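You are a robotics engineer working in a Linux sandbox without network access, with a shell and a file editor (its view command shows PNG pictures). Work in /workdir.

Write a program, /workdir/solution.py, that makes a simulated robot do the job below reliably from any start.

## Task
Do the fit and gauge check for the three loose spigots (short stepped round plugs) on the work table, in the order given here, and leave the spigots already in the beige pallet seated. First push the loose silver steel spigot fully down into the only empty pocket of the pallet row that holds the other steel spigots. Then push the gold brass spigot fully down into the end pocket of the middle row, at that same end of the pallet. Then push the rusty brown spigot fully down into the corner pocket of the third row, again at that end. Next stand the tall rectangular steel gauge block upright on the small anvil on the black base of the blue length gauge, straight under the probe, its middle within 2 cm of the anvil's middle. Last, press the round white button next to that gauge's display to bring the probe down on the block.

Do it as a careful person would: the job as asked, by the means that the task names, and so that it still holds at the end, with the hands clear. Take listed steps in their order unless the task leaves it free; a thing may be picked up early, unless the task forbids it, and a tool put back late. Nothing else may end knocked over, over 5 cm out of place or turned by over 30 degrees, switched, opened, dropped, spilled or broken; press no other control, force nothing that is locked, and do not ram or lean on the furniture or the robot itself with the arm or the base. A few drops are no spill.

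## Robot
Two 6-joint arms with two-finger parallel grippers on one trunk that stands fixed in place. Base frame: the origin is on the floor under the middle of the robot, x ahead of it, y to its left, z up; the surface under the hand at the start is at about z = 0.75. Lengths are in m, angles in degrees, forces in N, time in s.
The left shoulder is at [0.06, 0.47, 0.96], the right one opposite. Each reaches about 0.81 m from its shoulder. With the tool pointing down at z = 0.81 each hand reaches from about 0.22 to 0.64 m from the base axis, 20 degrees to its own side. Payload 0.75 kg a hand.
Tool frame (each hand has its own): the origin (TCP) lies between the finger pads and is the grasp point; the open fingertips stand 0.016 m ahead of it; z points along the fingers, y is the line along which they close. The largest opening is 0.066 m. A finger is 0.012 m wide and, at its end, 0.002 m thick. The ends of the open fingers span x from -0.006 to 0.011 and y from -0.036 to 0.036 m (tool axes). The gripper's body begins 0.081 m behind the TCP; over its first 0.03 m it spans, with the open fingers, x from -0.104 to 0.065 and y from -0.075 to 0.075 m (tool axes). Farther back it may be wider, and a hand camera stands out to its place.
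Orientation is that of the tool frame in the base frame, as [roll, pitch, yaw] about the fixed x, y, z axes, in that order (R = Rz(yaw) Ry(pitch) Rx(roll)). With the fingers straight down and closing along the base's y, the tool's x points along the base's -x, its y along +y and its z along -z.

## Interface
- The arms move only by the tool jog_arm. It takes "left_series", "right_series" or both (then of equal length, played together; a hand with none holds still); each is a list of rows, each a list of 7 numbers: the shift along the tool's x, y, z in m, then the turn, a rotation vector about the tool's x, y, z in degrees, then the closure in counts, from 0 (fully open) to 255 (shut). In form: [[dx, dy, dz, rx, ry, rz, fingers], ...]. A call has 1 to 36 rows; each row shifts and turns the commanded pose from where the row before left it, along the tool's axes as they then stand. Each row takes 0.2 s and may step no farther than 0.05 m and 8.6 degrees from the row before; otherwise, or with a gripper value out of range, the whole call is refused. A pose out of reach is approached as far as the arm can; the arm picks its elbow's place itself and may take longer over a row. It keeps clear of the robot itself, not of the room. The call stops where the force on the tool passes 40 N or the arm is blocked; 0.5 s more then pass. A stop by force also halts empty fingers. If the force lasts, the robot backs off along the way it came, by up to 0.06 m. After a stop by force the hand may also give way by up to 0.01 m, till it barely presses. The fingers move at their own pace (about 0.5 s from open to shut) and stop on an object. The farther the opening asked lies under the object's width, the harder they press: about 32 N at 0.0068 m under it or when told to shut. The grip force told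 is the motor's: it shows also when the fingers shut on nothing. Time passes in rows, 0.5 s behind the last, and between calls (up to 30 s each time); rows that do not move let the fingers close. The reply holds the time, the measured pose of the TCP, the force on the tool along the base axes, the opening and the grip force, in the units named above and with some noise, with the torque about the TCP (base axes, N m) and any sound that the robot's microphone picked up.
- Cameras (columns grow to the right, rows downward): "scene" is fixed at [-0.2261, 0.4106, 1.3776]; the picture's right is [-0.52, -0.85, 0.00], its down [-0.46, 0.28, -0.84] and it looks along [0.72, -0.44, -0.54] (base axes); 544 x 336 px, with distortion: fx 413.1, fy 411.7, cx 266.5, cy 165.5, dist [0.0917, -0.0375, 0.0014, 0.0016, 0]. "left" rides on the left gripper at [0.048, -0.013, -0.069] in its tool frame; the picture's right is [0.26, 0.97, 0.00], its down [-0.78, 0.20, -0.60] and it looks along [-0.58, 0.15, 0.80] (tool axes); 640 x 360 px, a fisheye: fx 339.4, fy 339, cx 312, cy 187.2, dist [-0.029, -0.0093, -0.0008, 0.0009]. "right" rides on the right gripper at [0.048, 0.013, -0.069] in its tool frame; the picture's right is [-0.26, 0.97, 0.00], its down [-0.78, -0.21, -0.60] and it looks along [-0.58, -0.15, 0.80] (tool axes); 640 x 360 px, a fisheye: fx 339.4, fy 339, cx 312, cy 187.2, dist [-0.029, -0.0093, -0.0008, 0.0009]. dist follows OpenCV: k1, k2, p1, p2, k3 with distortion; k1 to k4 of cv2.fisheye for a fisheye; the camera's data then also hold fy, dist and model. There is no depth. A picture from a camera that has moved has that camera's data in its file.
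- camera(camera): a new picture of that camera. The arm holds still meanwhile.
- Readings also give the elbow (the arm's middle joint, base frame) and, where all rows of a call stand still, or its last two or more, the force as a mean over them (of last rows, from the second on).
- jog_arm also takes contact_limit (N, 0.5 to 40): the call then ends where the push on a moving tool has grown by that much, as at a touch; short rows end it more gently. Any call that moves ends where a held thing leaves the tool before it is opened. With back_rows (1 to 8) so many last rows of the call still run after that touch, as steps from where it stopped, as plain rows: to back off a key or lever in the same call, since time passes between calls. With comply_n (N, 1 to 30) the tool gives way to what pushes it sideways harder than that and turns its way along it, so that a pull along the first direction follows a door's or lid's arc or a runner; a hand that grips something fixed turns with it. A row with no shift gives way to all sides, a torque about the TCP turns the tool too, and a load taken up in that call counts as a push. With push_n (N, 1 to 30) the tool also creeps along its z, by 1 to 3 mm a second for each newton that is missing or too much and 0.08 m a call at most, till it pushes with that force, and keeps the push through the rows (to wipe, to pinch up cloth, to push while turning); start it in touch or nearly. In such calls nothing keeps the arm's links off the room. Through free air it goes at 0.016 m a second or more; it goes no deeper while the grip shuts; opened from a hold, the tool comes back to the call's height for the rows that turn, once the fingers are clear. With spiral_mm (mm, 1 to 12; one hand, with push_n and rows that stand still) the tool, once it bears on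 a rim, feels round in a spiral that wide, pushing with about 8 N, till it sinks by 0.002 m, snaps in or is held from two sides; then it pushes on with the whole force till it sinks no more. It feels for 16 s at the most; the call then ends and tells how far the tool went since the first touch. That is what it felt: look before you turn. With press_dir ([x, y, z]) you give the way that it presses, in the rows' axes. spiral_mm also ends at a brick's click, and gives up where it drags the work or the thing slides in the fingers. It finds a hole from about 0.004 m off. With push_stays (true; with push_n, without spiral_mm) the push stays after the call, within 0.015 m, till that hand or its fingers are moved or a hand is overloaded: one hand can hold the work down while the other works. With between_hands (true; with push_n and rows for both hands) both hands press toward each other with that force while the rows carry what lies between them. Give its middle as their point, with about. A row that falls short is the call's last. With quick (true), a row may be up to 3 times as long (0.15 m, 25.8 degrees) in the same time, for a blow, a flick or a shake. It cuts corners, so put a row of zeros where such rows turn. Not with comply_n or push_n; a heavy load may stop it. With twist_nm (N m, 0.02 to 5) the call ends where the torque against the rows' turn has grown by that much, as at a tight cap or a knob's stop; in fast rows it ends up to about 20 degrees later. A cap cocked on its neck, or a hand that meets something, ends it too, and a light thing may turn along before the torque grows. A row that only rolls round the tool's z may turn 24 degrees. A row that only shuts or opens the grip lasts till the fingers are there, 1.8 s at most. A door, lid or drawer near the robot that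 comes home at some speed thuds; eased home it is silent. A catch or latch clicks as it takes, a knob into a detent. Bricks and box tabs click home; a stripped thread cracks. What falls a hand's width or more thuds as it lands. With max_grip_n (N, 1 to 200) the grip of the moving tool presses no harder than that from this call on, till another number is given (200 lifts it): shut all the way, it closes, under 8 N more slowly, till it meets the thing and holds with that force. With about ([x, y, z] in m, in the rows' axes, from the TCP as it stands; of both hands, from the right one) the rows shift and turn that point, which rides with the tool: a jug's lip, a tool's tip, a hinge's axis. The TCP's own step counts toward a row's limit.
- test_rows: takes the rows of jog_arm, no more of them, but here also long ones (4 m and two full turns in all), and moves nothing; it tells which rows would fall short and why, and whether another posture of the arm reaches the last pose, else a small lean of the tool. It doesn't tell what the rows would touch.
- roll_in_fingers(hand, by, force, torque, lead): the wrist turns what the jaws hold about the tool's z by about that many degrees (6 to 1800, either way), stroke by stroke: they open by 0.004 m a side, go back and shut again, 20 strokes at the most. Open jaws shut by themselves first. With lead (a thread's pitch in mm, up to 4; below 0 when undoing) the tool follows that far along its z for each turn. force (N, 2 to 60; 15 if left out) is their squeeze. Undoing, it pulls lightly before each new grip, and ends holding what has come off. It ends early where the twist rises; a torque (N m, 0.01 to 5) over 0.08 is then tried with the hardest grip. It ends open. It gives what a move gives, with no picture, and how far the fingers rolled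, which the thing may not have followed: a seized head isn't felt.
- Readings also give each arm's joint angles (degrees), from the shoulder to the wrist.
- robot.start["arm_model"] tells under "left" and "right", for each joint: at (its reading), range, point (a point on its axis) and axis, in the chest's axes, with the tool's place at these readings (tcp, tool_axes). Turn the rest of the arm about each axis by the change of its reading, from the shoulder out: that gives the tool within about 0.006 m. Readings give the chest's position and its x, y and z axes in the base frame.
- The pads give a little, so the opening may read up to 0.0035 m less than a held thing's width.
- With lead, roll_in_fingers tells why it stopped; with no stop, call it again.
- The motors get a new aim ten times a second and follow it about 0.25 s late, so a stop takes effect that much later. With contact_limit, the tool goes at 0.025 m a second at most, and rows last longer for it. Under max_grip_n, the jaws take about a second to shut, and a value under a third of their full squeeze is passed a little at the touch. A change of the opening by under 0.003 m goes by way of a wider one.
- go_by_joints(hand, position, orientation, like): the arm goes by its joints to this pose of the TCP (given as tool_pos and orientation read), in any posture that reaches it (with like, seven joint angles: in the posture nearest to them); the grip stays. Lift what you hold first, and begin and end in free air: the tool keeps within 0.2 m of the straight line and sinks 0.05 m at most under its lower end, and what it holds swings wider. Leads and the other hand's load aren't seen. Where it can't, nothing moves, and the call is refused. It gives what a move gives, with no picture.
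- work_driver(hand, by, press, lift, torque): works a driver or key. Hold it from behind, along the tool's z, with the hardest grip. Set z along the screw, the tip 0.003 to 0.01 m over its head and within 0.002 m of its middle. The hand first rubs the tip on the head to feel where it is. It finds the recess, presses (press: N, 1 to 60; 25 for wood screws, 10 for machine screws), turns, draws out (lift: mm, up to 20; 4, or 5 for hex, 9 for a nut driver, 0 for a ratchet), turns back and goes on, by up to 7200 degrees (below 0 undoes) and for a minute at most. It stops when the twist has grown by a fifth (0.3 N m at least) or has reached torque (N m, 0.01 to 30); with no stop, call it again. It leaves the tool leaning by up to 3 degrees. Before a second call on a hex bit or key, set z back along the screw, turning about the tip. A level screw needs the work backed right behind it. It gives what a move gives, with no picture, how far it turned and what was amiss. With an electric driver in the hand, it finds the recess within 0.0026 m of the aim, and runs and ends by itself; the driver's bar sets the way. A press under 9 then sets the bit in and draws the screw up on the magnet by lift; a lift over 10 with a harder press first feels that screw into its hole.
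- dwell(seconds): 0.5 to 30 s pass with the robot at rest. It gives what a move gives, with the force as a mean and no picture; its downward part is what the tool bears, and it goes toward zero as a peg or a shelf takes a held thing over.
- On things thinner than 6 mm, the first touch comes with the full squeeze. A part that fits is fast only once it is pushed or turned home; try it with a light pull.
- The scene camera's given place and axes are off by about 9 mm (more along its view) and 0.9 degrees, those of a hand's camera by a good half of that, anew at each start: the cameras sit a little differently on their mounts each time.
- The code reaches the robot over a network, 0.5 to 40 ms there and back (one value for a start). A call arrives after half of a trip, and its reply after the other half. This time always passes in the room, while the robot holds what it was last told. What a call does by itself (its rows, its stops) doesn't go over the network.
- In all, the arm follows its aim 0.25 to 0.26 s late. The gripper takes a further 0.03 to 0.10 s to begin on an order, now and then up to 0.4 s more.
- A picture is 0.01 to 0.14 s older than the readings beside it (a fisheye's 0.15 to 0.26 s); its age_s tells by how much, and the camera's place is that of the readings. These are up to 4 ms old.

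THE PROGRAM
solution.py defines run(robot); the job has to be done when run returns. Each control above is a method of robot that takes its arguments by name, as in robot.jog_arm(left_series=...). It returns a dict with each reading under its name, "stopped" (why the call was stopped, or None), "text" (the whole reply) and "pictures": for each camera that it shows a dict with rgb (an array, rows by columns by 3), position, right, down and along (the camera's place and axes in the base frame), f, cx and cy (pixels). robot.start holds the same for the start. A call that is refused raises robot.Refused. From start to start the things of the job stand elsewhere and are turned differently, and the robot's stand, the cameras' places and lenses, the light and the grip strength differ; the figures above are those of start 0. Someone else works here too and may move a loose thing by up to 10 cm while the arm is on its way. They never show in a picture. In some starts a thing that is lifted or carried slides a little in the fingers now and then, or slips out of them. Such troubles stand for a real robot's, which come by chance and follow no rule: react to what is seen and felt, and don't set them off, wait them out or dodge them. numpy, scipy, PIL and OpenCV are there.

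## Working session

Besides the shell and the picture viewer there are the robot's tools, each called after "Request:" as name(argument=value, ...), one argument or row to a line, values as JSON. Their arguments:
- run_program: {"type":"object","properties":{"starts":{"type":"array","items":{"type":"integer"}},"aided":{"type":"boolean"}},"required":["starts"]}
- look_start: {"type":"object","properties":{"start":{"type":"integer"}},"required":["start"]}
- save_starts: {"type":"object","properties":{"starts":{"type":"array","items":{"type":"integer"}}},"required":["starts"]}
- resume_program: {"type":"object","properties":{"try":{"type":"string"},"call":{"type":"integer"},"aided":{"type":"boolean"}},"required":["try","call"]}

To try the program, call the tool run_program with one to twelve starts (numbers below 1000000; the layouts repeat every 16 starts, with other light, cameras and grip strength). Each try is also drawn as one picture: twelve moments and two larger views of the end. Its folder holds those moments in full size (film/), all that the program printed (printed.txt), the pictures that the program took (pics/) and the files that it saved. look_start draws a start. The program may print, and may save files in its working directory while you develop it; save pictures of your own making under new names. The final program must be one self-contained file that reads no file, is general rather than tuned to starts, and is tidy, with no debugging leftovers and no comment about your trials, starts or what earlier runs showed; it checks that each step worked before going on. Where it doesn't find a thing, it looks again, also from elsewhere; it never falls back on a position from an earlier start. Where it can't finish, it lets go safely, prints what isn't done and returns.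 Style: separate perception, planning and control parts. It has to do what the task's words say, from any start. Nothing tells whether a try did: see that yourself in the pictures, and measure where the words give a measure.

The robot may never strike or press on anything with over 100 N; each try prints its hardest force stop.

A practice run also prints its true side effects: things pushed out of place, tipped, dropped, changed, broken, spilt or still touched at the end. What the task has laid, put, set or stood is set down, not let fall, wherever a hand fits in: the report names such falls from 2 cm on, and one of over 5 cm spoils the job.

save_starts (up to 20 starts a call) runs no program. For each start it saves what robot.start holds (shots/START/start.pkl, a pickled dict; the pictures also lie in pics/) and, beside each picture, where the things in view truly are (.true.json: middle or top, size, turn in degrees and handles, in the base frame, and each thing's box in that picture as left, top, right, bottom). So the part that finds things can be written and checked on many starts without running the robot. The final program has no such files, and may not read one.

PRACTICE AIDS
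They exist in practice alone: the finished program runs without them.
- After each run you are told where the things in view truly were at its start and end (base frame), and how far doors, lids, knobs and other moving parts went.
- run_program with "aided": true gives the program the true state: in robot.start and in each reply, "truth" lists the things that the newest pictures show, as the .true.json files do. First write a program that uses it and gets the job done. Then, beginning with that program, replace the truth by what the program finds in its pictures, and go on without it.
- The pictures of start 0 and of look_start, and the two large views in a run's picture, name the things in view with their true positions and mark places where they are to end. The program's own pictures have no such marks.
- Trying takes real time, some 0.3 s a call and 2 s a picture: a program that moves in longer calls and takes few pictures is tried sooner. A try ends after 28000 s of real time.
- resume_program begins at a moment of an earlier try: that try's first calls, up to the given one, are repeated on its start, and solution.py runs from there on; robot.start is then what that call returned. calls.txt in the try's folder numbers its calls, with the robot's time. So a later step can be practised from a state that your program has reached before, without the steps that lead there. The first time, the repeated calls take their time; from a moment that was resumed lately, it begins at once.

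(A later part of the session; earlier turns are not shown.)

```bash
cd /workdir && cat src/c_estimation.py
```

```text
# ======================================================================================
# Estimation
# ======================================================================================

Shot = namedtuple("Shot", "camera joints view")
WORK_AREA = ((0.15, -0.85), (0.95, 0.85))
PARTS_AREA = ((0.2, -0.7), (0.65, 0.7))
FIXTURES = {"pallet": (pallet_outline, locate_pallet), "gauge": (gauge_outline, locate_gauge)}
POCKETS = list(itertools.product(range(len(POCKET_ROWS)), range(len(POCKET_COLUMNS))))
ARM_DOUBT = np.r_[np.array([1, 1, 1, 3, 3, 3]) * DEG, 0.002, 0.002, 0.003]
ARM_DRIFT = np.r_[np.array([0.03, 0.03, 0.03, 0.08, 0.08, 0.08]) * DEG, 0.0002, 0.0002, 0.0002]
HAND_CAMERA_DOUBT = np.r_[0.004, 0.004, 0.006, [0.5 * DEG] * 3]
SCENE_CAMERA_DOUBT = np.r_[0.008, 0.008, 0.015, [1.0 * DEG] * 3]
PLACE_DOUBT = np.array([0.05, 0.05, 0.2])


class World:
    """Where things are. One Kalman filter holds the places of the pallet and the gauge together
    with the errors of each arm (six joints and its foot) and of each camera's mount."""

    def __init__(self, start):
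        doubts = {"left arm": ARM_DOUBT, "right arm": ARM_DOUBT, "left": HAND_CAMERA_DOUBT,
                  "right": HAND_CAMERA_DOUBT, "scene": SCENE_CAMERA_DOUBT,
                  "pallet": PLACE_DOUBT, "gauge": PLACE_DOUBT}
        ends = np.cumsum([len(doubt) for doubt in doubts.values()])
        self.slot = {key: np.arange(end - len(doubts[key]), end) for key, end in zip(doubts, ends)}
        self.state = np.zeros(ends[-1])
        self.cov = np.diag(np.concatenate(list(doubts.values())) ** 2)
        self.mounts = {camera: View(picture).pose for camera, picture in start["pictures"].items()}
        for hand in HANDS:
            self.mounts[hand] = tool_reading(start, hand).inverse() * self.mounts[hand]
        self.found = set()
        self.parts = {}
        self.confirmed = set()
        self.home = set()
        self.lost = {}
        self.evidence = {}
        self.filled = set()

    def tool(self, hand, joints, state=None):
        """The tool's true pose at these joint readings."""
        error = (self.state if state is None else state)[self.slot[hand + " arm"]]
        return forward(hand, joints + error[:6]).shifted(error[6:])

    def readings_for(self, hand, tool):
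        error = self.state[self.slot[hand + " arm"]]
        return backward(hand, tool.shifted(-error[6:])) - error[:6]

    def readings_with_point_at(self, hand, joints, point, goal):
        """Changes the first three of these readings so that a point of the tool lies at a goal."""
        joints = joints.copy()
        for _ in range(3):
            slopes = point_slopes(hand, joints + self.state[self.slot[hand + " arm"]][:6], point)[:, :3]
            joints[:3] += np.linalg.solve(slopes, goal - self.tool(hand, joints)(point))
        return joints

    def place(self, thing, state=None):
        return Pose.standing(*(self.state if state is None else state)[self.slot[thing]])

    def at(self, goal):
        return self.place(goal.fixture) * goal.pose

    def pocket(self, row, column):
        return self.place("pallet") * Pose((POCKET_ROWS[row], POCKET_COLUMNS[column], POCKET_FLOOR))

    def camera(self, shot, state):
        mount = self.mounts[shot.camera].stepped(state[self.slot[shot.camera]])
        return mount if shot.joints is None else self.tool(shot.camera, shot.joints, state) * mount

    def expected(self, shot, thing, state):
        """A thing's pose in the camera's frame, and how that changes with the state."""
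        def relative(x):
            pose = self.tool(shot.camera, shot.joints, x) if thing == "fingers" else self.place(thing, x)
            return self.camera(shot, x).inverse() * pose

        pose = relative(state)
        return pose, np.array([pose.step_to(relative(state + d)) for d in 1e-6 * np.eye(len(state))]).T / 1e-6

    def learn(self, shot, thing, fit):
        seen, state = shot.view.pose.inverse() * fit.pose, self.state
        noise = 4 * fit.cov + (spread(0.0003, 0.0003, 0.006, 0.006) if thing == "fingers" else 0)
        for _ in range(3):
            pose, slope = self.expected(shot, thing, state)
            gain = self.cov @ slope.T @ np.linalg.inv(slope @ self.cov @ slope.T + noise)
            state = self.state + gain @ (pose.step_to(seen) + slope @ (state - self.state))
        keep = np.eye(len(state)) - gain @ slope
        self.state, self.cov = state, keep @ self.cov @ keep.T + gain @ noise @ gain.T
        shot.view.pose = self.camera(shot, state)

    def shot(self, camera, picture, joints=None):
        """Wraps a new picture and gives it its camera's true pose as far as that is known."""
        if camera in HANDS:
            slot = self.slot[camera + " arm"]
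            self.cov[slot, slot] += ARM_DRIFT ** 2
        shot = Shot(camera, joints, View(picture))
        shot.view.pose = self.camera(shot, self.state)
        return shot

    def put(self, shot, thing, fit):
        """Takes up a fixture at a new place."""
        slot = self.slot[thing]
        self.state[slot] = fit.pose.p[0], fit.pose.p[1], fit.pose.yaw
        self.cov[slot, :] = self.cov[:, slot] = 0
        self.cov[slot, slot] = PLACE_DOUBT ** 2
        self.found.add(thing)
        self.learn(shot, thing, fit)

    def discover(self, shot):
        """Searches a whole picture for the fixtures that haven't been found yet."""
        for thing, (_, locate) in FIXTURES.items():
            if thing not in self.found:
                fit = locate(shot.view, WORK_AREA, np.arange(-100, 101, 4) * DEG)
                if fit and fit.seen > 0.4:
                    self.put(shot, thing, fit)

    def track(self, shot):
        """Fits the known fixtures in a picture and learns from them. Returns those that it saw."""
        seen = []
        for thing, (outline, locate) in FIXTURES.items():
            view, place = shot.view, self.place(thing)
            share = agreement(view, outline, place)[1]
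            if thing not in self.found or share < (0.04 if thing == "pallet" else 0.5):
                continue
            _, slope = self.expected(shot, thing, self.state)
            doubt = slope @ self.cov @ slope.T
            fit, moved = None, False
            if np.trace(doubt[3:, 3:]) < (1.5 * DEG) ** 2:
                fit = best_of([fit_outline(view, outline, place, 25 * doubt, (10, 6, 4, 3, 2, 2))],
                              0.7 if view.fisheye else 0.55)
            if fit is None and share > 0.25:
                fit = locate(view, around(place.p, 0.12), place.yaw + np.arange(-16, 17, 4) * DEG)
                step = place.step_to(fit.pose) if fit else np.zeros(6)
                moved = step @ np.linalg.solve(doubt + spread(0.002, 0.002, 0.01, 0.01), step) > 40
            if fit and (not moved or fit.seen > 0.4):
                (self.put if moved else self.learn)(shot, thing, fit)
                seen.append(thing)
        return seen

    def is_open(self, point):
        """Whether a point lies on the open table, off the pallet and before the gauge's row."""
        return bool((np.abs(self.place("pallet").local(point)[:2]) > PALLET_HALF + 0.012).any()
                    and self.place("gauge").local(point)[0] < -0.135 and point[0] > 0.19)

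    def note_parts(self, view, area):
        """Updates the loose parts from a view. Returns the fits of those that it shows."""
        fits = {name: fit for name, fit in locate_parts(view, area, self.is_open).items() if name not in self.home}
        for name, pose in list(self.parts.items()):
            inside = (pose.p[:2] > area[0]).all() and (pose.p[:2] < area[1]).all()
            if name not in fits and inside and view.fisheye and self.is_open(pose.p):
                fit = fit_standing(view, name, pose, 0.006)
                if fit.seen > 0.95 and fit.score < 0.35:
                    self.forget(name)
        for name, fit in fits.items():
            if view.fisheye or name not in self.parts or apart(fit.pose.p, self.parts[name].p) > 0.02:
                self.parts[name] = Pose.standing(*fit.pose.p[:2], fit.pose.yaw)
            if view.fisheye:
                self.confirmed.add(name)
        return fits

    def confirm(self, view, name, goal):
        """Whether the view shows a part standing at the goal at which it was put."""
        place = self.at(goal)
        fit = fit_standing(view, name, Pose(place.p, self.parts[name].R), 0.005, 0.003)
        if (fit.score < 0.45 or fit.seen < 0.5 or abs(fit.pose.p[2] - place.p[2]) > 0.004
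                or apart(fit.pose.p, place.p) > (0.006 if goal.depth else 0.01)):
            return False
        self.parts[name] = Pose.standing(*fit.pose.p[:2], fit.pose.yaw, place.p[2])
        self.confirmed.add(name)
        return True

    def forget(self, name):
        if name in self.parts:
            self.lose(name, self.parts.pop(name).p)

    def lose(self, name, point):
        self.lost[name] = np.r_[point[:2], TABLE_Z]
        self.confirmed.discard(name)

    def likely_place(self, name):
        """Where a part is or last was, else among the other parts, else beside the pallet."""
        if name in self.parts or name in self.lost:
            return self.parts[name].p if name in self.parts else self.lost[name]
        sides = [self.place("pallet")((0, v, 0)) for v in (-0.32, 0.32)]
        return np.mean([pose.p for pose in self.parts.values()] or [min(sides, key=lambda p: abs(p[1]))], 0)

    def note_pockets(self, view):
        """Gathers evidence on which pockets hold a spigot."""
        for pocket in POCKETS:
            evidence = pocket_evidence(view, self.pocket(*pocket))
            if evidence is not None:
                self.evidence.setdefault(pocket, []).append(evidence)

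    def fullness(self, pocket):
        """Above zero if a pocket seems to hold a spigot, below zero if not, zero if it wasn't seen."""
        return float(np.clip(np.median(self.evidence.get(pocket, [0.5])) - 0.5, -0.3, 0.3))

    def steel_row(self):
        """The pockets of the outer row that holds the steel spigots, the emptiest one first."""
        rows = [[pocket for pocket in POCKETS if pocket[0] == row] for row in (0, len(POCKET_ROWS) - 1)]
        return sorted(max(rows, key=lambda row: sum(max(self.fullness(pocket), 0) for pocket in row)),
                      key=self.fullness)
```

```bash
cd /workdir && cat src/d_planning.py
```

```text
# ======================================================================================
# Planning
# ======================================================================================

JOINT_RANGE = np.array([(-150, 150), (-95, 66), (36, 170), (-150, 150), (12, 118), (-168, 168)]) * DEG
HOVER = 0.07
LIFT = 0.03

# A goal is a pose in a fixture's frame, its depth under the rim of a pocket if it lies in one,
# and the height over it at which a part is carried in.
Goal = namedtuple("Goal", "fixture pose depth lift keep_yaw")
Grasp = namedtuple("Grasp", "cost hand part pick place goal")


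def box_points(low, high, step=0.015):
    axes = [np.linspace(a, b, max(2, round((b - a) / step) + 1)) for a, b in zip(low, high)]
    points = np.array(list(itertools.product(*axes)))
    return points[(np.isclose(points, low) | np.isclose(points, high)).any(1)]


def gripper_points(gap):
    """Points on the gripper in the tool frame; the last 12 mm of the fingers are left out."""
    fingers = [finger_point(gap, *corner) for corner in
               itertools.product((-1, 1), (-1, 0, 1), (0, 1), (0.012, 0.02, 0.028, 0.036))]
    knuckles = [box_points((-0.025, gap / 2 + 0.005, -0.065), (0.028, gap / 2 + 0.035, -0.025)) * (1, side, 1)
                for side in (-1, 1)]
    rail = box_points((-0.033, -0.075, -0.095), (0.033, 0.075, -0.065))
    camera = box_points((0.04, -0.025, -0.105), (0.065, 0.025, -0.072), 0.01)
    bracket = [(x, y, z) for y in (-0.03, -0.01, 0.01, 0.03) for x, z in
               ((-0.05, -0.083), (-0.068, -0.083), (-0.086, -0.083), (-0.104, -0.083), (-0.115, -0.105),
                (-0.1, -0.125), (-0.08, -0.14), (-0.06, -0.14))]
    return np.vstack([fingers, *knuckles, rail, camera, bracket])


def part_points(name):
    if name == BLOCK:
        return box_points(BLOCK_SIZE * (-0.5, -0.5, 0), BLOCK_SIZE * (0.5, 0.5, 1), 0.01)
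    return np.vstack([circle_edge((0, 0, 0), FLANGE_RADIUS, 16), SPIGOT_TOP_EDGES[::4]])[:, :3]


def width_of(name):
    return BLOCK_SIZE[0] if name == BLOCK else 2 * BOSS_RADIUS


def weight_of(name):
    return 4.0 if name == BLOCK else 1.9


def open_gap(name):
    return width_of(name) + 0.02


class Room:
    """Everything that one hand has to keep clear of, as upright boxes with rounded corners."""

    def __init__(self, world, hand, without=None):
        self.hand, self.boxes, self.fragile = hand, [], []
        self.add(Pose(), (-2, -2, 0), (2, 2, TABLE_Z))
        self.add(Pose(), (-0.25, -0.63, 0), (0.18, 0.63, 0.835))
        for other in HANDS:
            self.add(Pose(SHOULDERS[other]), (-0.08, -0.08, -0.2), (0.08, 0.08, 0.05), 0.08)
            if other != hand:
                self.add(Pose(SHOULDERS[other]), (-0.2, -0.08, 0.1), (0.32, 0.08, 0.5))
        if "pallet" in world.found:
            self.add(world.place("pallet"), (*-PALLET_HALF, 0), (*PALLET_HALF, PALLET_TOP))
            for pocket in sorted(world.filled):
                self.add_part(SPIGOTS[0], world.pocket(*pocket))
        if "gauge" in world.found:
            self.add_gauge(world.place("gauge"))
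        for name, pose in world.parts.items():
            if name != without:
                self.add_part(name, pose)
        self.centres, self.turns, self.halves, self.rounding = map(np.array, zip(*self.boxes))

    def add(self, frame, low, high, rounding=0.0):
        low, high = np.array(low), np.array(high)
        self.boxes.append((frame((low + high) / 2), frame.R, (high - low) / 2, rounding))

    def add_part(self, name, pose):
        if name == BLOCK:
            self.add(pose, BLOCK_SIZE * (-0.5, -0.5, 0), BLOCK_SIZE * (0.5, 0.5, 1))
        else:
            self.add(pose, (-0.016, -0.016, 0), (0.016, 0.016, SPIGOT_HEIGHT), 0.016)
        self.fragile.append(pose.p)

    def add_gauge(self, gauge):
        for low, high in (((-0.06, -0.065, 0), (0.13, 0.065, ANVIL_TOP)),       # base
                          ((-0.125, -0.06, 0), (-0.06, 0.06, PANEL_TOP)),       # display panel
                          (BUTTON - (0.011, 0.011, 0.02), BUTTON + (0.011, 0.011, 0)),
                          ((-0.004, -0.004, 0.145), (0.004, 0.004, 0.19)),      # probe
                          ((-0.025, -0.022, 0.185), (0.025, 0.022, 0.35)),      # head
                          ((0.025, -0.03, 0.21), (0.12, 0.03, 0.38)),           # the head's arm
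                          ((0.075, -0.02, 0), (0.115, 0.02, 0.38)),             # column
                          ((-0.125, -0.47, 0), (0.07, -0.125, 0.06)),           # control box
                          ((-0.1, -0.47, 0), (0.07, -0.145, 0.1)),              # its controls
                          ((-0.12, 0.07, 0), (0.0, 0.24, 0.035)),               # fixture plate
                          ((0.07, -0.8, 0), (0.4, -0.3, 0.4))):                 # press
            self.add(gauge, low, high)
        self.fragile.append(gauge(BUTTON))

    def distances(self, points):
        """Each point's distance from the nearest box, below zero inside one."""
        q = np.abs((points[None] - self.centres[:, None]) @ self.turns) - self.halves[:, None]
        rounding = self.rounding[:, None]
        x, y = q[..., 0] + rounding, q[..., 1] + rounding
        level = np.hypot(np.maximum(x, 0), np.maximum(y, 0)) + np.minimum(np.maximum(x, y), 0) - rounding
        return (np.hypot(np.maximum(level, 0), np.maximum(q[..., 2], 0))
                + np.minimum(np.maximum(level, q[..., 2]), 0)).min(0)

    def clearance(self, tool, body):
        """The least distance to the room from the forearm, the wrist and the body's points."""
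        wrist = tool(-WRIST_TO_TOOL * UP)
        links = np.vstack([np.linspace(tool(-0.13 * UP), wrist, 4),
                           np.linspace(wrist, elbow_at(self.hand, backward(self.hand, tool)), 10)[1:8]])
        distances = self.distances(np.vstack([links, tool(body)]))
        return min(distances[:len(links)].min() - 0.04, distances[len(links):].min())


def posture_cost(hand, tool):
    """How awkward a pose is for the arm: near its limits, stretched out or with a straight wrist."""
    joints = backward(hand, tool)
    slack = np.minimum(joints - JOINT_RANGE[:, 0], JOINT_RANGE[:, 1] - joints)
    if slack.min() < 0:
        return np.inf
    return (np.maximum(1 - slack / (18 * DEG), 0) ** 2).sum() + 0.1 * joints[3] ** 2 + 0.03 * joints[5] ** 2


def pose_cost(room, tool, body, least=0.004, ample=0.02):
    cost = posture_cost(room.hand, tool)
    if cost == np.inf:
        return cost
    clearance = room.clearance(tool, body)
    return np.inf if clearance < least else cost + 3 * max(1 - clearance / ample, 0) ** 2


def bearing(hand, point):
    return np.arctan2(point[1] - SHOULDERS[hand][1], point[0] - SHOULDERS[hand][0])


def aimed(azimuth, tilt, spin):
    """Tool axes with the fingers tilted from straight down toward an azimuth, spun about themselves."""
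    return turn_z(azimuth) @ turn_y(np.pi - tilt) @ turn_z(spin)


def placed(turn, point, goal):
    """The tool pose with these axes that has one of its points at the goal."""
    return Pose(goal - turn @ point, turn)


def upright(tool, grip, goal):
    """The pose turned least from `tool` in which a part held at `grip` stands upright at the goal."""
    return placed(aligning((tool * grip).R[:, 2], UP) @ tool.R, grip.p, goal)


def nearer_hand(point):
    return min(HANDS, key=lambda hand: apart(point, SHOULDERS[hand]))


def parked(hand):
    return Pose(SHOULDERS[hand] + (0.2, 0, 0.13), aimed(0, 0, 0))


def straight(start, end, stride=0.01, turn_stride=4 * DEG):
    turn = turn_vector(start.R.T @ end.R)
    count = int(max(np.linalg.norm(end.p - start.p) / stride, np.linalg.norm(turn) / turn_stride)) + 1
    return [Pose(start.p + t * (end.p - start.p), start.R @ turn_by(t * turn))
            for t in np.linspace(0, 1, count + 1)[1:]]


def swing(hand, start, end):
    """The poses on the way when all joints turn evenly."""
    a, b = backward(hand, start), backward(hand, end)
    count = int(np.linalg.norm((b - a) * (0.55, 0.55, 0.45, 0.25, 0.25, 0.22)) / 0.028) + 1
    return [forward(hand, joints) for joints in np.linspace(a, b, count + 1)[1:]]


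def plan_route(room, start, end, body):
    """Legs through free air from one pose to another, or None."""
    hand = room.hand
    wanted = min(0.025, room.clearance(start, body) - 0.003, room.clearance(end, body) - 0.003)

    def withdrawn(tool, up, back):
        return tool.shifted(up * UP - back * turn_z(bearing(hand, tool.p))[:, 0])

    options = [[]]
    for up, back in ((0.05, 0), (0.03, 0.05), (0.1, 0), (0.08, 0.08), (0.16, 0.05), (0.1, 0.16)):
        a, b = withdrawn(start, up, back), withdrawn(end, up, back)
        options += [[b], [a], [a, b]]
    options += [[*stops[:1], parked(hand), *stops[1:]] for stops in options[::3]]
    for stops in options:
        if all(posture_cost(hand, stop) < np.inf for stop in stops):
            legs = [swing(hand, a, b) for a, b in zip([start] + stops, stops + [end])]
            if all(room.clearance(tool, body) >= wanted for leg in legs for tool in leg):
                return legs
    return None


def plan_withdrawal(room, tool, body):
    """A short shift that frees the hand from among the things: up, back along the fingers, or level."""
    back = -tool.R[:, 2]
    shifts = [0.05 * unit(way) for way in (UP, back, back * (1, 1, 0.4))]
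    return max(shifts, key=lambda shift: sum(
        min(room.clearance(tool.shifted(t * shift), body), 0.02) - (posture_cost(room.hand, tool.shifted(t * shift)) > 3)
        for t in (0.25, 0.5, 0.75, 1)))


def plan_viewpoint(room, camera, target, distance, spin, body):
    """A pose from which the hand's camera (a pose in the tool frame) sees the target from above,
    with the hand spun by about `spin`; or None."""
    sight = camera.R @ unit(np.array([0.0, -0.2, 1.0]))
    options = []
    for offset, tilt, roll, far in itertools.product((-30, 0, 30), (0, 12, 24, 36, 48), range(-150, 151, 30),
                                                     (1, 1.25, 1.6)):
        turn = aimed(bearing(room.hand, target) + offset * DEG, tilt * DEG, roll * DEG)
        tool = placed(turn, camera.p + far * distance * sight, target)
        steepness = -(turn @ sight)[2]
        cost = (posture_cost(room.hand, tool) + 4 * (1 - steepness) + 2 * (far - 1)
                + wrapped((roll - offset) * DEG - spin) ** 2)
        if steepness > 0.5 and cost < np.inf:
            options.append((cost, tool))
    options.sort(key=lambda option: option[0])
    return next((tool for _, tool in options if room.clearance(tool, body) > 0.035), None)


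def calibration_views(world, hand):
    """Targets, distances and spins of the views that show an arm's errors."""
    pallet, handy = world.place("pallet"), SHOULDERS[hand] * (1, 0.6, 0) + (0.33, 0, 0)
    middle = np.clip(pallet.local(handy)[1], -0.1, 0.1)
    views = ((-0.04, middle / 2, 0.3, 0), (-0.06, 0.07, 0.24, -60), (-0.03, middle, 0.25, 60), (-0.07, -0.05, 0.24, 0))
    return ([(pallet((u, v, PALLET_TOP)), distance, spin * DEG) for u, v, distance, spin in views]
            + [(world.place("gauge")(BUTTON), 0.22, 0.0)])


def overview_poses(hand):
    """High poses near the robot from which a hand's camera sweeps its half of the table."""
    inward = -np.sign(SHOULDERS[hand][1])
    return [Pose(SHOULDERS[hand] + turn_z(inward * azimuth * DEG) @ (reach, 0, 0.06),
                 aimed(inward * azimuth * DEG, tilt * DEG, 0))
            for azimuth, reach, tilt in ((0, 0.33, 15), (0, 0.42, 40), (25, 0.45, 40), (45, 0.45, 15), (45, 0.52, 40))]


def search_points(world, near):
    """Where to look for a loose part: at the place near which it should be, then outward from it."""
    grid = [np.array([x, y, TABLE_Z]) for x in (0.32, 0.47) for y in np.arange(-0.72, 0.73, 0.16)]
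    return [near] + sorted(grid, key=lambda point: apart(point, near))


def plan_carry(room, start, end, body, foot, least):
    """Legs that carry a part low and upright from one raised pose to another, if possible not over
    other things; or None if no way is clear by `least`. foot is the part's foot in the tool frame."""
    hand, a, b = room.hand, start(foot), end(foot)
    twist = np.arctan2(*(end.R @ start.R.T)[[1, 0], 0])
    wanted = np.clip(min(room.clearance(start, body), room.clearance(end, body)) - 0.002, least, 0.012)
    across = np.cross(UP, unit((b - a) * (1, 1, 0)))
    options = []
    for share, side, lift in itertools.product((0.25, 0.5, 0.75), (0, -0.04, 0.04, -0.08, 0.08, -0.13, 0.13),
                                               (0, 0.012, 0.025, 0.05)):
        middle = a + share * (b - a) + side * across
        corners = [np.r_[p[:2], max(a[2], b[2]) + lift] for p in (a, middle, b)]
        track = np.vstack([np.linspace(*corners[:2], 12), np.linspace(*corners[1:], 12)])
        passing = min(np.hypot(*(track - point)[:, :2].T).min() for point in room.fragile)
        cost = (apart(a, middle) + apart(middle, b) + 8 * lift + 10 * max(0.045 - passing, 0)
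                + 0.01 * abs(share - 0.5))
        options.append((cost, share, corners))
    options.sort(key=lambda option: option[0])
    best, best_clearance = None, least
    for _, share, corners in options[:60]:
        stops = [start] + [placed(turn_z(t * twist) @ start.R, foot, corner)
                           for t, corner in zip((0, share, 1), corners)] + [end]
        legs = [straight(p, q, 0.015) for p, q in zip(stops, stops[1:]) if np.abs(p.step_to(q)).max() > 0.001]
        tools = [tool for leg in legs for tool in leg] or [end]
        joints = np.array([backward(hand, tool) for tool in [start] + tools])
        if ((joints > JOINT_RANGE[:, 0] - 3 * DEG).all() and (joints < JOINT_RANGE[:, 1] + 3 * DEG).all()
                and np.abs(np.diff(joints, axis=0)).max() < 25 * DEG):
            clearance = min(room.clearance(tool, body) for tool in tools)
            if clearance >= wanted:
                return legs
            if clearance > best_clearance + 0.001:
                best, best_clearance = legs, clearance
    return best


def pocket_goal(row, column):
    return Goal("pallet", Pose((POCKET_ROWS[row], POCKET_COLUMNS[column], POCKET_FLOOR)),
                POCKET_DEPTH, POCKET_DEPTH + 0.012, False)


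def anvil_goal():
    """A little short of the anvil's middle, which keeps the hand's camera off the probe."""
    return Goal("gauge", Pose((-0.004, 0, ANVIL_TOP)), 0.0, 0.01, False)


def table_goal(world, pose, keep_yaw):
    return Goal("pallet", world.place("pallet").inverse() * pose, 0.0, LIFT, keep_yaw)


def plan_grasp(world, name, pose, goal, busy_hand=None, any_yaw=False):
    """The best way for either hand to take a part from its pose to the goal in one go, or None.
    With any_yaw, the part counts as turned however the hand would like it."""
    body, end = gripper_points(open_gap(name)), world.at(goal)
    rooms = {hand: Room(world, hand, name) for hand in HANDS}
    tilts = (0, 10, 20, 28, 35, 42, 46, 50, 54) if name == BLOCK else (0, 10, 18, 25, 32, 38, 44)
    faces = np.arange(4) * np.pi / 2
    fan = np.array([0, -12, 12, -20, 20, -30, 30, -45, 45, -60, 60, -80, 80]) * DEG
    grasps = []
    for hand, tilt, spin in itertools.product(HANDS, np.array(tilts) * DEG, (0, np.pi)):
        def options(at, square, above):
            azimuths = at.yaw + faces if square else bearing(hand, at.p) + fan
            tools = [placed(aimed(azimuth, tilt, spin), PAD, at(grip_height(name) * UP)) for azimuth in azimuths]
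            costs = [pose_cost(rooms[hand], tool, body) for tool in tools]
            costs = [cost + 0.5 * pose_cost(rooms[hand], tool.shifted(above * UP), body) if cost < np.inf else cost
                     for cost, tool in zip(costs, tools)]
            return sorted((entry for entry in zip(costs, azimuths, tools) if entry[0] < np.inf),
                          key=lambda entry: entry[0])[:5]

        places = options(end, goal.keep_yaw, goal.lift)
        picks = places and options(pose, name == BLOCK and not any_yaw, HOVER)
        for pick, place in itertools.product(picks, places):
            cost = (pick[0] + place[0] + 2 * tilt ** 2 + 0.2 * wrapped(place[1] - pick[1]) ** 2
                    + 0.5 * (busy_hand not in (None, hand)))
            part = Pose.standing(*pose.p[:2], pick[1], pose.p[2]) if any_yaw else pose
            grasps.append(Grasp(cost, hand, part, pick[2], place[2], goal))
    for grasp in sorted(grasps, key=lambda grasp: grasp.cost)[:12]:
        grip = grasp.pick.inverse() * grasp.part
        load = np.vstack([gripper_points(width_of(name)), grip(part_points(name))])
        if plan_carry(rooms[grasp.hand], grasp.pick.shifted(LIFT * UP), grasp.place.shifted(goal.lift * UP),
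                      load, grip.p, 0.004):
            return grasp
    return None


def relay_middle(world, pose, goal):
    """The middle of the patch of table on which a part may be stood on its way to a goal."""
    return np.array([0.4, pose.p[1] + np.clip(world.at(goal).p[1] - pose.p[1], -0.06, 0.06), TABLE_Z])


def relay_spots(world, name):
    """Spots around a part, its own included, that lie well clear of the known things."""
    here, pallet = world.parts[name].p, world.place("pallet")
    grid = [np.array([x, here[1] + y, TABLE_Z]) for x in np.arange(0.3, 0.53, 0.055) for y in np.arange(-3, 4) * 0.06]
    return [here] * world.is_open(here) + [
        spot for spot in grid if world.is_open(spot) and (np.abs(pallet.local(spot)[:2]) > PALLET_HALF + 0.04).any()
        and all(apart(spot, pose.p) > 0.06 for other, pose in world.parts.items() if other != name)]


def plan_relay(world, name, goal, spots, busy_hand, most):
    """A grasp that stands a part on one of these free spots of the table, from where a second
    grasp that costs less than `most` takes it on to the goal; or None."""
    pose, relays = world.parts[name], []
    for spot in spots:
        second = plan_grasp(world, name, Pose(spot), goal, any_yaw=True)
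        if second and second.cost < most:
            first = plan_grasp(world, name, pose, table_goal(world, second.part, name == BLOCK), busy_hand)
            if first:
                relays.append((second.cost + 0.5 * first.cost + apart(spot, pose.p), first))
    return min(relays, key=lambda relay: relay[0])[1] if relays else None


def plan_press(world, busy_hand):
    """The hand and the pose with which shut fingers best touch the gauge's button, or None."""
    gauge, body, options = world.place("gauge"), gripper_points(0), []
    for hand in HANDS:
        room = Room(world, hand)
        for offset, tilt, spin in itertools.product(range(-60, 61, 15), (0, 10, 20, 30, 40), (0, np.pi)):
            turn = aimed(bearing(hand, gauge(BUTTON)) + offset * DEG, tilt * DEG, spin)
            tool = placed(turn, FINGERTIP, gauge(BUTTON))
            cost = (pose_cost(room, tool.shifted(0.015 * UP), body, 0.012, 0.025)
                    + pose_cost(room, tool.shifted(0.05 * UP), body, 0.012, 0.03)
                    + (tilt * DEG) ** 2 + 0.5 * (hand != busy_hand))
            probe_way = np.hypot(*(tool(body) - gauge.p)[:, :2].T).min()
            if cost < np.inf and probe_way > 0.02:
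                options.append((cost, hand, tool))
    return min(options, key=lambda option: option[0])[1:] if options else None
```

```bash
cd /workdir && cat src/e_control.py
```

```text
# ======================================================================================
# Control
# ======================================================================================

STIFFNESS = np.array([150.0, 150.0, 150.0, 40.0, 40.0, 40.0])
LINK_WEIGHTS = np.array([5.1, 7.4, 7.4])
WRIST = np.arange(6) >= 3
SHUT = 255
SLOW = 0.002

Held = namedtuple("Held", "name grip grasp")


class Setback(Exception):
    """A step didn't go as planned."""


class Arm:
    """Moves one arm. Its joints are soft and stick, so each command leads its target by the
    joints' sag and by their friction in the direction of travel. The rest is learned as a trim."""

    def __init__(self, robot, world, hand):
        self.robot, self.world, self.hand = robot, world, hand
        self.closure, self.weight, self.sounds = 0, 0.0, ""
        self.heading, self.trim = np.zeros(6), np.zeros((2, 6))
        self.note(robot.start)
        self.command, self.command_known = forward(hand, self.joints), False

    @property
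    def tool(self):
        return self.world.tool(self.hand, self.joints)

    def note(self, reply):
        self.reply = reply
        self.joints = backward(self.hand, tool_reading(reply, self.hand))
        self.gap = reply[self.hand + "_finger_gap"]
        self.sounds += str(reply.get("heard", ""))

    def call(self, control, **arguments):
        try:
            self.note(control(**arguments))
            trouble = self.reply["stopped"] or next((key for key in self.reply if "out of reach" in key), None)
        except self.robot.Refused as refusal:
            trouble = f"refused: {refusal}"
        if trouble:
            self.command, self.command_known = forward(self.hand, self.joints), False
            raise Setback(f"the {self.hand} arm stopped ({trouble})")

    def lead(self, joints):
        """How far the command has to lie beyond these joint angles."""
        tool, elbow = forward(self.hand, joints), elbow_at(self.hand, joints)
        masses = np.array([elbow, (elbow + tool(-WRIST_TO_TOOL * UP)) / 2, tool(-0.115 * UP)])
        torque = LINK_WEIGHTS @ (masses - SHOULDERS[self.hand]) @ turn_z(joints[0])[:, 0]
        sag = np.array([0, -0.31 - 0.14 * torque, -0.4, 0, 0, 0]) * DEG
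        friction = np.array([0.2, 0.62 + 0.08 * torque, 0.4, 0.28, 0.3, 0.3]) * DEG
        load = self.weight * point_slopes(self.hand, joints, PAD)[2] / STIFFNESS
        trim = (self.trim[0] * (1 - self.heading) + self.trim[1] * (1 + self.heading)) / 2
        return sag + self.heading * friction + load + trim

    def take_command(self):
        """Sets the commanded pose anew, where the arm stands, so that it is known exactly."""
        self.heading = np.zeros(6)
        self.command = forward(self.hand, self.joints + self.lead(self.joints))
        angles = Rotation.from_matrix(self.command.R).as_euler("xyz", degrees=True)
        self.call(self.robot.go_by_joints, hand=self.hand, position=self.command.p.tolist(),
                  orientation=angles.tolist(), like=list(self.reply[self.hand + "_joint angles"]))
        self.command_known = True

    def play(self, commands, rest=2):
        """Sends a series of commanded poses, and lets the arm come to rest."""
        rows = []
        for command in commands:
            for pose in straight(self.command, command, 0.04, 8 * DEG):
                step = self.command.step_to(pose)
                rows.append([*step[:3].tolist(), *(step[3:] / DEG).tolist(), self.closure])
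                self.command = pose
        rows += [[0, 0, 0, 0, 0, 0, self.closure]] * rest
        for first in range(0, len(rows), 36):
            self.call(self.robot.jog_arm, **{self.hand + "_series": rows[first:first + 36]})

    def drive(self, targets, free=True):
        """Moves through a series of joint readings. Only moves through free air adjust the trim."""
        commands, last = [backward(self.hand, self.command)], self.joints
        for target in targets:
            heading = np.sign(target - last) * (np.abs(target - last) > 0.02 * DEG)
            turns_about, self.heading = (heading != self.heading)[:3].any(), heading
            for joints in [last] * int(turns_about) + [target]:
                commands.append(np.where(WRIST & (heading == 0), commands[-1], joints + self.lead(joints)))
            last = target
        self.play([forward(self.hand, command) for command in commands[1:]])
        if free and self.command_known:
            shortfall = np.clip(last - self.joints, -DEG, DEG)
            self.trim += np.array([self.heading < 0, self.heading > 0]) * shortfall
            self.trim = np.clip(self.trim, -1.5 * DEG, 1.5 * DEG)

    def follow(self, legs):
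        """Takes the tool through its true poses."""
        if not self.command_known:
            self.take_command()
        self.drive([self.world.readings_for(self.hand, tool) for leg in legs for tool in leg])

    def slide(self, point, goal, wrist=None, stride=0.008, free=True):
        """Takes a point of the tool straight to a goal. The wrist's joints, which move in jerks,
        stay as they are unless new readings are given for them."""
        start, joints, targets = self.tool(point), self.joints.copy(), []
        wrist = joints[3:].copy() if wrist is None else wrist
        count = int(max(np.linalg.norm(goal - start) / stride, np.abs(wrist - joints[3:]).max() / (3 * DEG))) + 1
        for t in np.linspace(0, 1, count + 1)[1:]:
            joints[3:] = self.joints[3:] + t * (wrist - self.joints[3:])
            joints = self.world.readings_with_point_at(self.hand, joints, point, start + t * (goal - start))
            targets.append(joints)
        self.drive(targets, free)

    def settle(self, point, goal, tolerance=0.0015):
        for _ in range(3):
            if np.linalg.norm((self.tool(point) - goal) * (1, 1, 0.7)) > tolerance:
                self.slide(point, goal)

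    def set_wrist(self, tool, point, goal):
        """Gives the wrist the angles that it has in a tool pose, with a point of the tool at a goal."""
        wrist = self.world.readings_for(self.hand, tool)[3:]
        for _ in range(2):
            if np.abs(wrist - self.joints[3:]).max() > DEG:
                self.slide(point, goal, wrist)

    def bear_down(self, force):
        """Lets the shoulder press the tool down with about this force. In free air the tool sinks
        by about a millimetre for each newton."""
        self.heading[1], self.weight = 1, 0.0
        start = backward(self.hand, self.command)
        end = start.copy()
        lever = -point_slopes(self.hand, self.joints, PAD)[2, 1]
        end[1] = self.joints[1] + self.lead(self.joints)[1] + force * lever / STIFFNESS[1]
        self.play([forward(self.hand, joints) for joints in np.linspace(start, end, 4)[1:]])

    def relax(self):
        """Stops pressing on whatever the tool touches."""
        self.drive([self.joints], free=False)

    def open(self, gap):
        self.closure = int(np.clip(round(SHUT * (1 - gap / FULL_GAP)), 0, SHUT))
        self.weight = 0.0
        self.play([], rest=3)
        if gap and self.gap < gap - 0.005:
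            self.play([], rest=3)


class Job:
    """The steps of the fit and gauge check. One arm works at a time while the other is parked."""

    def __init__(self, robot):
        self.robot, self.world = robot, World(robot.start)
        self.arms = {hand: Arm(robot, self.world, hand) for hand in HANDS}
        self.arm, self.held, self.calibrated = self.arms[HANDS[0]], None, set()
        self.pockets, self.done = {}, []

    # ---- Moving about

    def body(self):
        """The points of the hand and of what it holds, in the tool frame."""
        points = gripper_points(self.arm.gap)
        return np.vstack([points, self.held.grip(part_points(self.held.name))]) if self.held else points

    def room(self, without=None):
        return Room(self.world, self.arm.hand, without)

    def travel(self, tool):
        legs = plan_route(self.room(), self.arm.tool, tool, self.body())
        if legs is None:
            raise Setback(f"there is no free way for the {self.arm.hand} arm")
        self.arm.follow(legs)

    def withdraw(self):
        """Takes the hand a little way up or back, whichever is freer."""
        shift = plan_withdrawal(self.room(), self.arm.tool, self.body())
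        self.arm.slide(PAD, self.arm.tool(PAD) + shift)

    def park(self):
        if np.linalg.norm(self.arm.tool.p - parked(self.arm.hand).p) > 0.03:
            self.travel(parked(self.arm.hand))

    def use(self, hand):
        """Makes this the working arm, and calibrates it if it hasn't worked yet."""
        if self.arm is not self.arms[hand]:
            self.park()
            self.arm = self.arms[hand]
        if hand not in self.calibrated:
            self.calibrate()
        return self.arm

    # ---- Looking

    def picture(self, camera):
        return self.robot.camera(camera=camera)["pictures"][camera]

    def look(self, picture=None):
        """Takes a picture with the working hand and brings the world and the grip up to date."""
        arm = self.arm
        shot = self.world.shot(arm.hand, picture or self.picture(arm.hand), arm.joints)
        shot.view.hide_fingers(arm.tool, arm.gap)
        if self.held:
            name, grip, _ = self.held
            fit = fit_held(shot.view, name, arm.tool, grip)
            if fit.score > 0.35:
                self.held = self.held._replace(grip=arm.tool.inverse() * fit.pose)
            shot.view.hide((arm.tool * self.held.grip)(part_points(name)), 5)
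        self.world.discover(shot)
        if "pallet" in self.world.track(shot) and not self.pockets:
            self.world.note_pockets(shot.view)
        return shot.view

    def look_at_scene(self):
        shot = self.world.shot("scene", self.picture("scene"))
        self.world.track(shot)
        self.world.discover(shot)
        return shot.view

    def go_view(self, target, distance, spin=0.0):
        """Brings the working hand's camera to where it sees a point. Tells whether it could."""
        tool = plan_viewpoint(self.room(), self.world.mounts[self.arm.hand], target, distance, spin, self.body())
        if tool:
            self.travel(tool)
        return tool is not None

    def view_of(self, target, distance=0.22, spin=0.0):
        """A view of a point from whichever hand can get one, or None."""
        for hand in sorted(HANDS, key=lambda hand: hand != self.arm.hand):
            room, camera = Room(self.world, hand), self.world.mounts[hand]
            if plan_viewpoint(room, camera, target, distance, spin, gripper_points(FULL_GAP)):
                self.use(hand).open(FULL_GAP)
                if self.go_view(target, distance, spin):
                    return self.look()
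        return None

    def calibrate(self):
        """Looks at the pallet with the hand turned several ways. That shows the errors of the
        arm and of its camera, and then where the fingers lie before that camera."""
        arm, pictures = self.arm, []
        arm.open(FULL_GAP)
        for target, distance, spin in calibration_views(self.world, arm.hand):
            if self.go_view(target, distance, spin):
                pictures.append(self.picture(arm.hand))
                self.look(pictures[-1])
        if pictures:
            blend = dict(pictures[-1], rgb=np.mean([picture["rgb"] for picture in pictures], 0))
            shot = self.world.shot(arm.hand, blend, arm.joints)
            fit = locate_fingers(shot.view, arm.tool, arm.gap)
            if fit:
                self.world.learn(shot, "fingers", fit)
        self.calibrated.add(arm.hand)

    def find_fixtures(self):
        """Finds the pallet and the gauge with the scene camera, or else with the hands' cameras."""
        world = self.world
        world.discover(world.shot("scene", self.robot.start["pictures"]["scene"]))
        for self.arm in self.arms.values():
            self.park()
        self.look_at_scene()
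        for self.arm in self.arms.values():
            for tool in overview_poses(self.arm.hand):
                if len(world.found) < len(FIXTURES):
                    self.travel(tool)
                    self.look()
            self.park()
        for thing in set(FIXTURES) - world.found:
            raise Setback(f"the {thing} wasn't found")

    def choose_pockets(self):
        """Finds the steel spigots' row and its empty pocket, and from that all three pockets."""
        world = self.world
        for spin in np.array([0, 50, -50]) * DEG:
            doubtful = world.steel_row()[1]
            if world.fullness(doubtful) < 0.1:
                self.view_of(world.pocket(*doubtful).p, 0.2, spin)
        (row, column), *others = world.steel_row()
        if world.fullness(others[-1]) <= 0:
            raise Setback("the row of steel spigots wasn't found")
        end = 0 if POCKET_COLUMNS[column] < 0 else len(POCKET_COLUMNS) - 1
        world.filled = set(others)
        self.pockets = dict(zip(SPIGOTS, [(row, column), (1, end), (2 - row, end)]))

    def survey(self):
        """Finds everything that the job needs."""
        self.find_fixtures()
        self.use(nearer_hand(self.world.place("pallet").p))
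        self.choose_pockets()
        self.world.note_parts(self.look_at_scene(), PARTS_AREA)
        for name in SPIGOTS + (BLOCK,):
            self.find(name)

    def find(self, name):
        """Looks for a loose part, first where it was last seen and then all over the table."""
        world = self.world
        for target in search_points(world, world.likely_place(name)):
            if name not in world.confirmed:
                view = self.view_of(target)
                if view:
                    world.note_parts(view, around(target, 0.2))
        if name not in world.confirmed:
            raise Setback(f"the {name} wasn't found")

    def seen_at(self, name, goal, view=None):
        """Whether a part is seen to stand at its goal, in this view or else from two other sides."""
        if view and self.world.confirm(view, name, goal):
            return True
        for spin in (0.0, 50 * DEG):
            view = self.view_of(self.world.at(goal)(0.02 * UP), 0.2, spin)
            if view and self.world.confirm(view, name, goal):
                return True
        return False

    # ---- Picking and placing

    def choose_grasp(self, name, goal):
        """A grasp that takes a part to its goal, or else to a better place on the table."""
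        world, pose = self.world, self.world.parts[name]
        grasp = plan_grasp(world, name, pose, goal, self.arm.hand)
        if grasp is None or grasp.cost > (5 if name == BLOCK else 3):
            view = self.view_of(relay_middle(world, pose, goal), 0.3)
            spots = [spot for spot in relay_spots(world, name)
                     if apart(spot, pose.p) < 0.001 or view and is_bare(view, spot)]
            grasp = plan_relay(world, name, goal, spots, self.arm.hand, grasp.cost - 0.7 if grasp else np.inf) or grasp
        if grasp is None:
            raise Setback(f"no hand can bring the {name} to its place")
        return grasp

    def inspect(self, view, name, grasp):
        """The exact pose of a part that is about to be taken, if it still stands as planned."""
        world, planned = self.world, grasp.part
        pose = world.parts.get(name, planned)
        if name == BLOCK:
            pose = Pose(pose.p, turn_z(np.pi * round((planned.yaw - pose.yaw) / np.pi)) @ pose.R)
        fit = fit_standing(view, name, pose, 0.004, 0.003)
        if fit.score < 0.4 or fit.seen < 0.4:
            world.forget(name)
            world.note_parts(view, around(pose.p, 0.15))
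            raise Setback(f"the {name} isn't where it was")
        yaw = fit.pose.yaw if name == BLOCK else planned.yaw
        world.parts[name] = Pose.standing(*fit.pose.p[:2], yaw, pose.p[2])
        if apart(fit.pose.p, planned.p) > 0.012 or abs(wrapped(yaw - planned.yaw)) > 10 * DEG:
            raise Setback(f"the {name} has moved")
        return Pose(fit.pose.p, turn_z(yaw))

    def pick(self, name, grasp):
        """Goes down on a part in stages, with a look at each, grips it and lifts it."""
        arm = self.use(grasp.hand)
        arm.open(open_gap(name))
        self.travel(grasp.pick.shifted(HOVER * UP))
        view = self.look()
        self.world.note_parts(view, around(grasp.part.p, 0.15))
        for height in (part_height(name) + 0.008 - grip_height(name), 0.0, 0.0):
            pose = self.inspect(view or self.look(), name, grasp)
            tool, view = pose * grasp.part.inverse() * grasp.pick, None
            if height:
                if self.room(name).clearance(tool, self.body()) < 0.001:
                    raise Setback(f"something stands too close to the {name}")
                arm.set_wrist(tool, PAD, tool(PAD) + height * UP)
            arm.settle(PAD, tool(PAD) + height * UP)
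        arm.open(0)
        self.held = Held(name, clamped(name, arm.tool.inverse() * pose), grasp)
        self.world.forget(name)
        self.check_grip()
        arm.weight = weight_of(name)
        arm.slide(PAD, arm.tool(PAD) + LIFT * UP)

    def check_grip(self):
        name, grip, _ = self.held
        if not 0.024 < self.arm.gap < width_of(name) + 0.003:
            self.world.lose(name, (self.arm.tool * grip).p)
            self.held = None
            self.arm.open(open_gap(name))
            raise Setback(f"the {name} isn't in the fingers")

    def held_foot(self):
        """Checks the grip and looks at it; returns the held part's foot in the tool frame."""
        self.check_grip()
        self.look()
        return self.held.grip.p

    def carry(self):
        """Takes the held part over its goal."""
        foot, grasp = self.held_foot(), self.held.grasp
        end = upright(grasp.place, self.held.grip, self.world.at(grasp.goal).p + grasp.goal.lift * UP)
        legs = plan_carry(self.room(), self.arm.tool, end, self.body(), foot, 0.001)
        if legs is None:
            raise Setback(f"there is no free way for the {self.held.name}")
        self.arm.follow(legs)

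    def lower(self, tolerance):
        """Stands the held part upright, lines it up on the way down and pushes it home. The joints
        keep their direction all the way, which makes them exact. Tells whether the part is home."""
        arm, grasp = self.arm, self.held.grasp
        goal = grasp.goal

        def over(height):
            return self.world.at(goal).p + height * UP

        foot = self.held_foot()
        if (arm.tool * self.held.grip).lean > 2.5 * DEG or apart(arm.tool(foot), over(0)) > 0.003:
            arm.set_wrist(upright(grasp.place, self.held.grip, over(0)), foot, over(goal.lift))
            arm.settle(foot, over(goal.lift), 0.003)
        arm.slide(foot, over(goal.depth + 0.007), stride=SLOW)
        foot = self.held_foot()
        arm.slide(foot, over(goal.depth + 0.003), stride=SLOW)
        if apart(arm.tool(foot), over(0)) > tolerance:
            return False
        arm.slide(foot, over(0.0), stride=SLOW, free=False)
        if arm.tool(foot)[2] > over(0.005)[2]:
            return False
        arm.bear_down(8.0 if goal.depth else 3.0)
        foot = self.held_foot()
        return arm.tool(foot)[2] < over(0.0035)[2] and (arm.tool * self.held.grip).lean < 8 * DEG

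    def place(self):
        """Brings the held part home and lets go of it."""
        arm, name, goal = self.arm, self.held.name, self.held.grasp.goal
        self.carry()
        for tolerance in (0.0015, 0.0015, 0.002, 0.002, 0.003):
            if self.lower(tolerance if goal.depth else 2 * tolerance):
                return self.release()
            arm.weight = weight_of(name)
            arm.slide(self.held.grip.p, self.world.at(goal).p + goal.lift * UP)
        raise Setback(f"the {name} doesn't go home")

    def release(self):
        """Lets go of the held part where it rests, and withdraws."""
        arm, name = self.arm, self.held.name
        pose = arm.tool * self.held.grip
        arm.relax()
        arm.open(open_gap(name))
        self.held = None
        self.world.parts[name] = Pose.standing(*pose.p[:2], pose.yaw, pose.p[2])
        self.withdraw()

    def recover(self):
        """Gets the hand into free air after a setback."""
        try:
            if self.held:
                self.check_grip()
        except Setback as setback:
            print(setback)
        if self.held:
            self.arm.slide(PAD, self.arm.tool(PAD) + 0.01 * UP, free=False)
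        elif self.room().clearance(self.arm.tool, self.body()) < 0.03:
            self.withdraw()

    def bring(self, name, goal):
        """Brings a part to its goal, by way of the table if need be, and sees that it is there."""
        world = self.world
        for _ in range(10):
            try:
                if not self.held:
                    self.find(name)
                    self.pick(name, self.choose_grasp(name, goal))
                stop = self.held.grasp.goal
                self.place()
                if not self.seen_at(name, stop, self.look()):
                    raise Setback(f"the {name} doesn't stand where it was put")
                if stop is goal:
                    return world.home.add(name)
            except Setback as setback:
                print(setback)
                self.recover()
        raise Setback(f"the {name} couldn't be brought to its place")

    # ---- The job

    def press_button(self):
        """Presses the gauge's button with shut fingers, harder until it clicks. Tells whether it did."""
        plan = plan_press(self.world, self.arm.hand)
        if plan is None:
            raise Setback("no hand can reach the button")
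        arm, tool = self.use(plan[0]), plan[1]
        arm.open(0)
        self.travel(tool.shifted(0.05 * UP))
        for height in (0.016, 0.008):
            self.look()
            button = self.world.place("gauge")(BUTTON)
            arm.set_wrist(tool, FINGERTIP, button + height * UP)
            arm.settle(FINGERTIP, button + height * UP, 0.002)
        arm.sounds = ""
        try:
            arm.slide(FINGERTIP, button - 0.003 * UP, stride=SLOW, free=False)
            for force in (3.0, 6.0, 9.0, 12.0):
                if "click" not in arm.sounds:
                    arm.bear_down(force)
        except Setback as setback:
            print(setback)
        arm.slide(FINGERTIP, button + 0.05 * UP)
        return "click" in arm.sounds

    def read_display(self):
        """Whether the display shows a length; None if it can't be read."""
        for spin in np.array([0, 50, -50]) * DEG:
            view = self.view_of(self.world.place("gauge")((*DISPLAY_CENTRE, PANEL_TOP)), 0.19, spin)
            reading = view and shows_length(view, self.world.place("gauge"))
            if reading is not None:
                return reading
        return None

    def measure(self):
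        for _ in range(3):
            try:
                clicked, reading = self.press_button(), self.read_display()
                if reading or (clicked and reading is None):
                    return
            except Setback as setback:
                print(setback)
                self.recover()
        raise Setback("the gauge shows no length")

    def work(self):
        self.survey()
        for name, pocket in self.pockets.items():
            self.bring(name, pocket_goal(*pocket))
            self.done.append(name)
        self.bring(BLOCK, anvil_goal())
        self.done.append(BLOCK)
        self.measure()
        self.done.append("button")

    def run(self):
        try:
            self.work()
        except Setback as setback:
            print("not done:", setback, self.done)
        self.park()


def run(robot):
    Job(robot).run()
```

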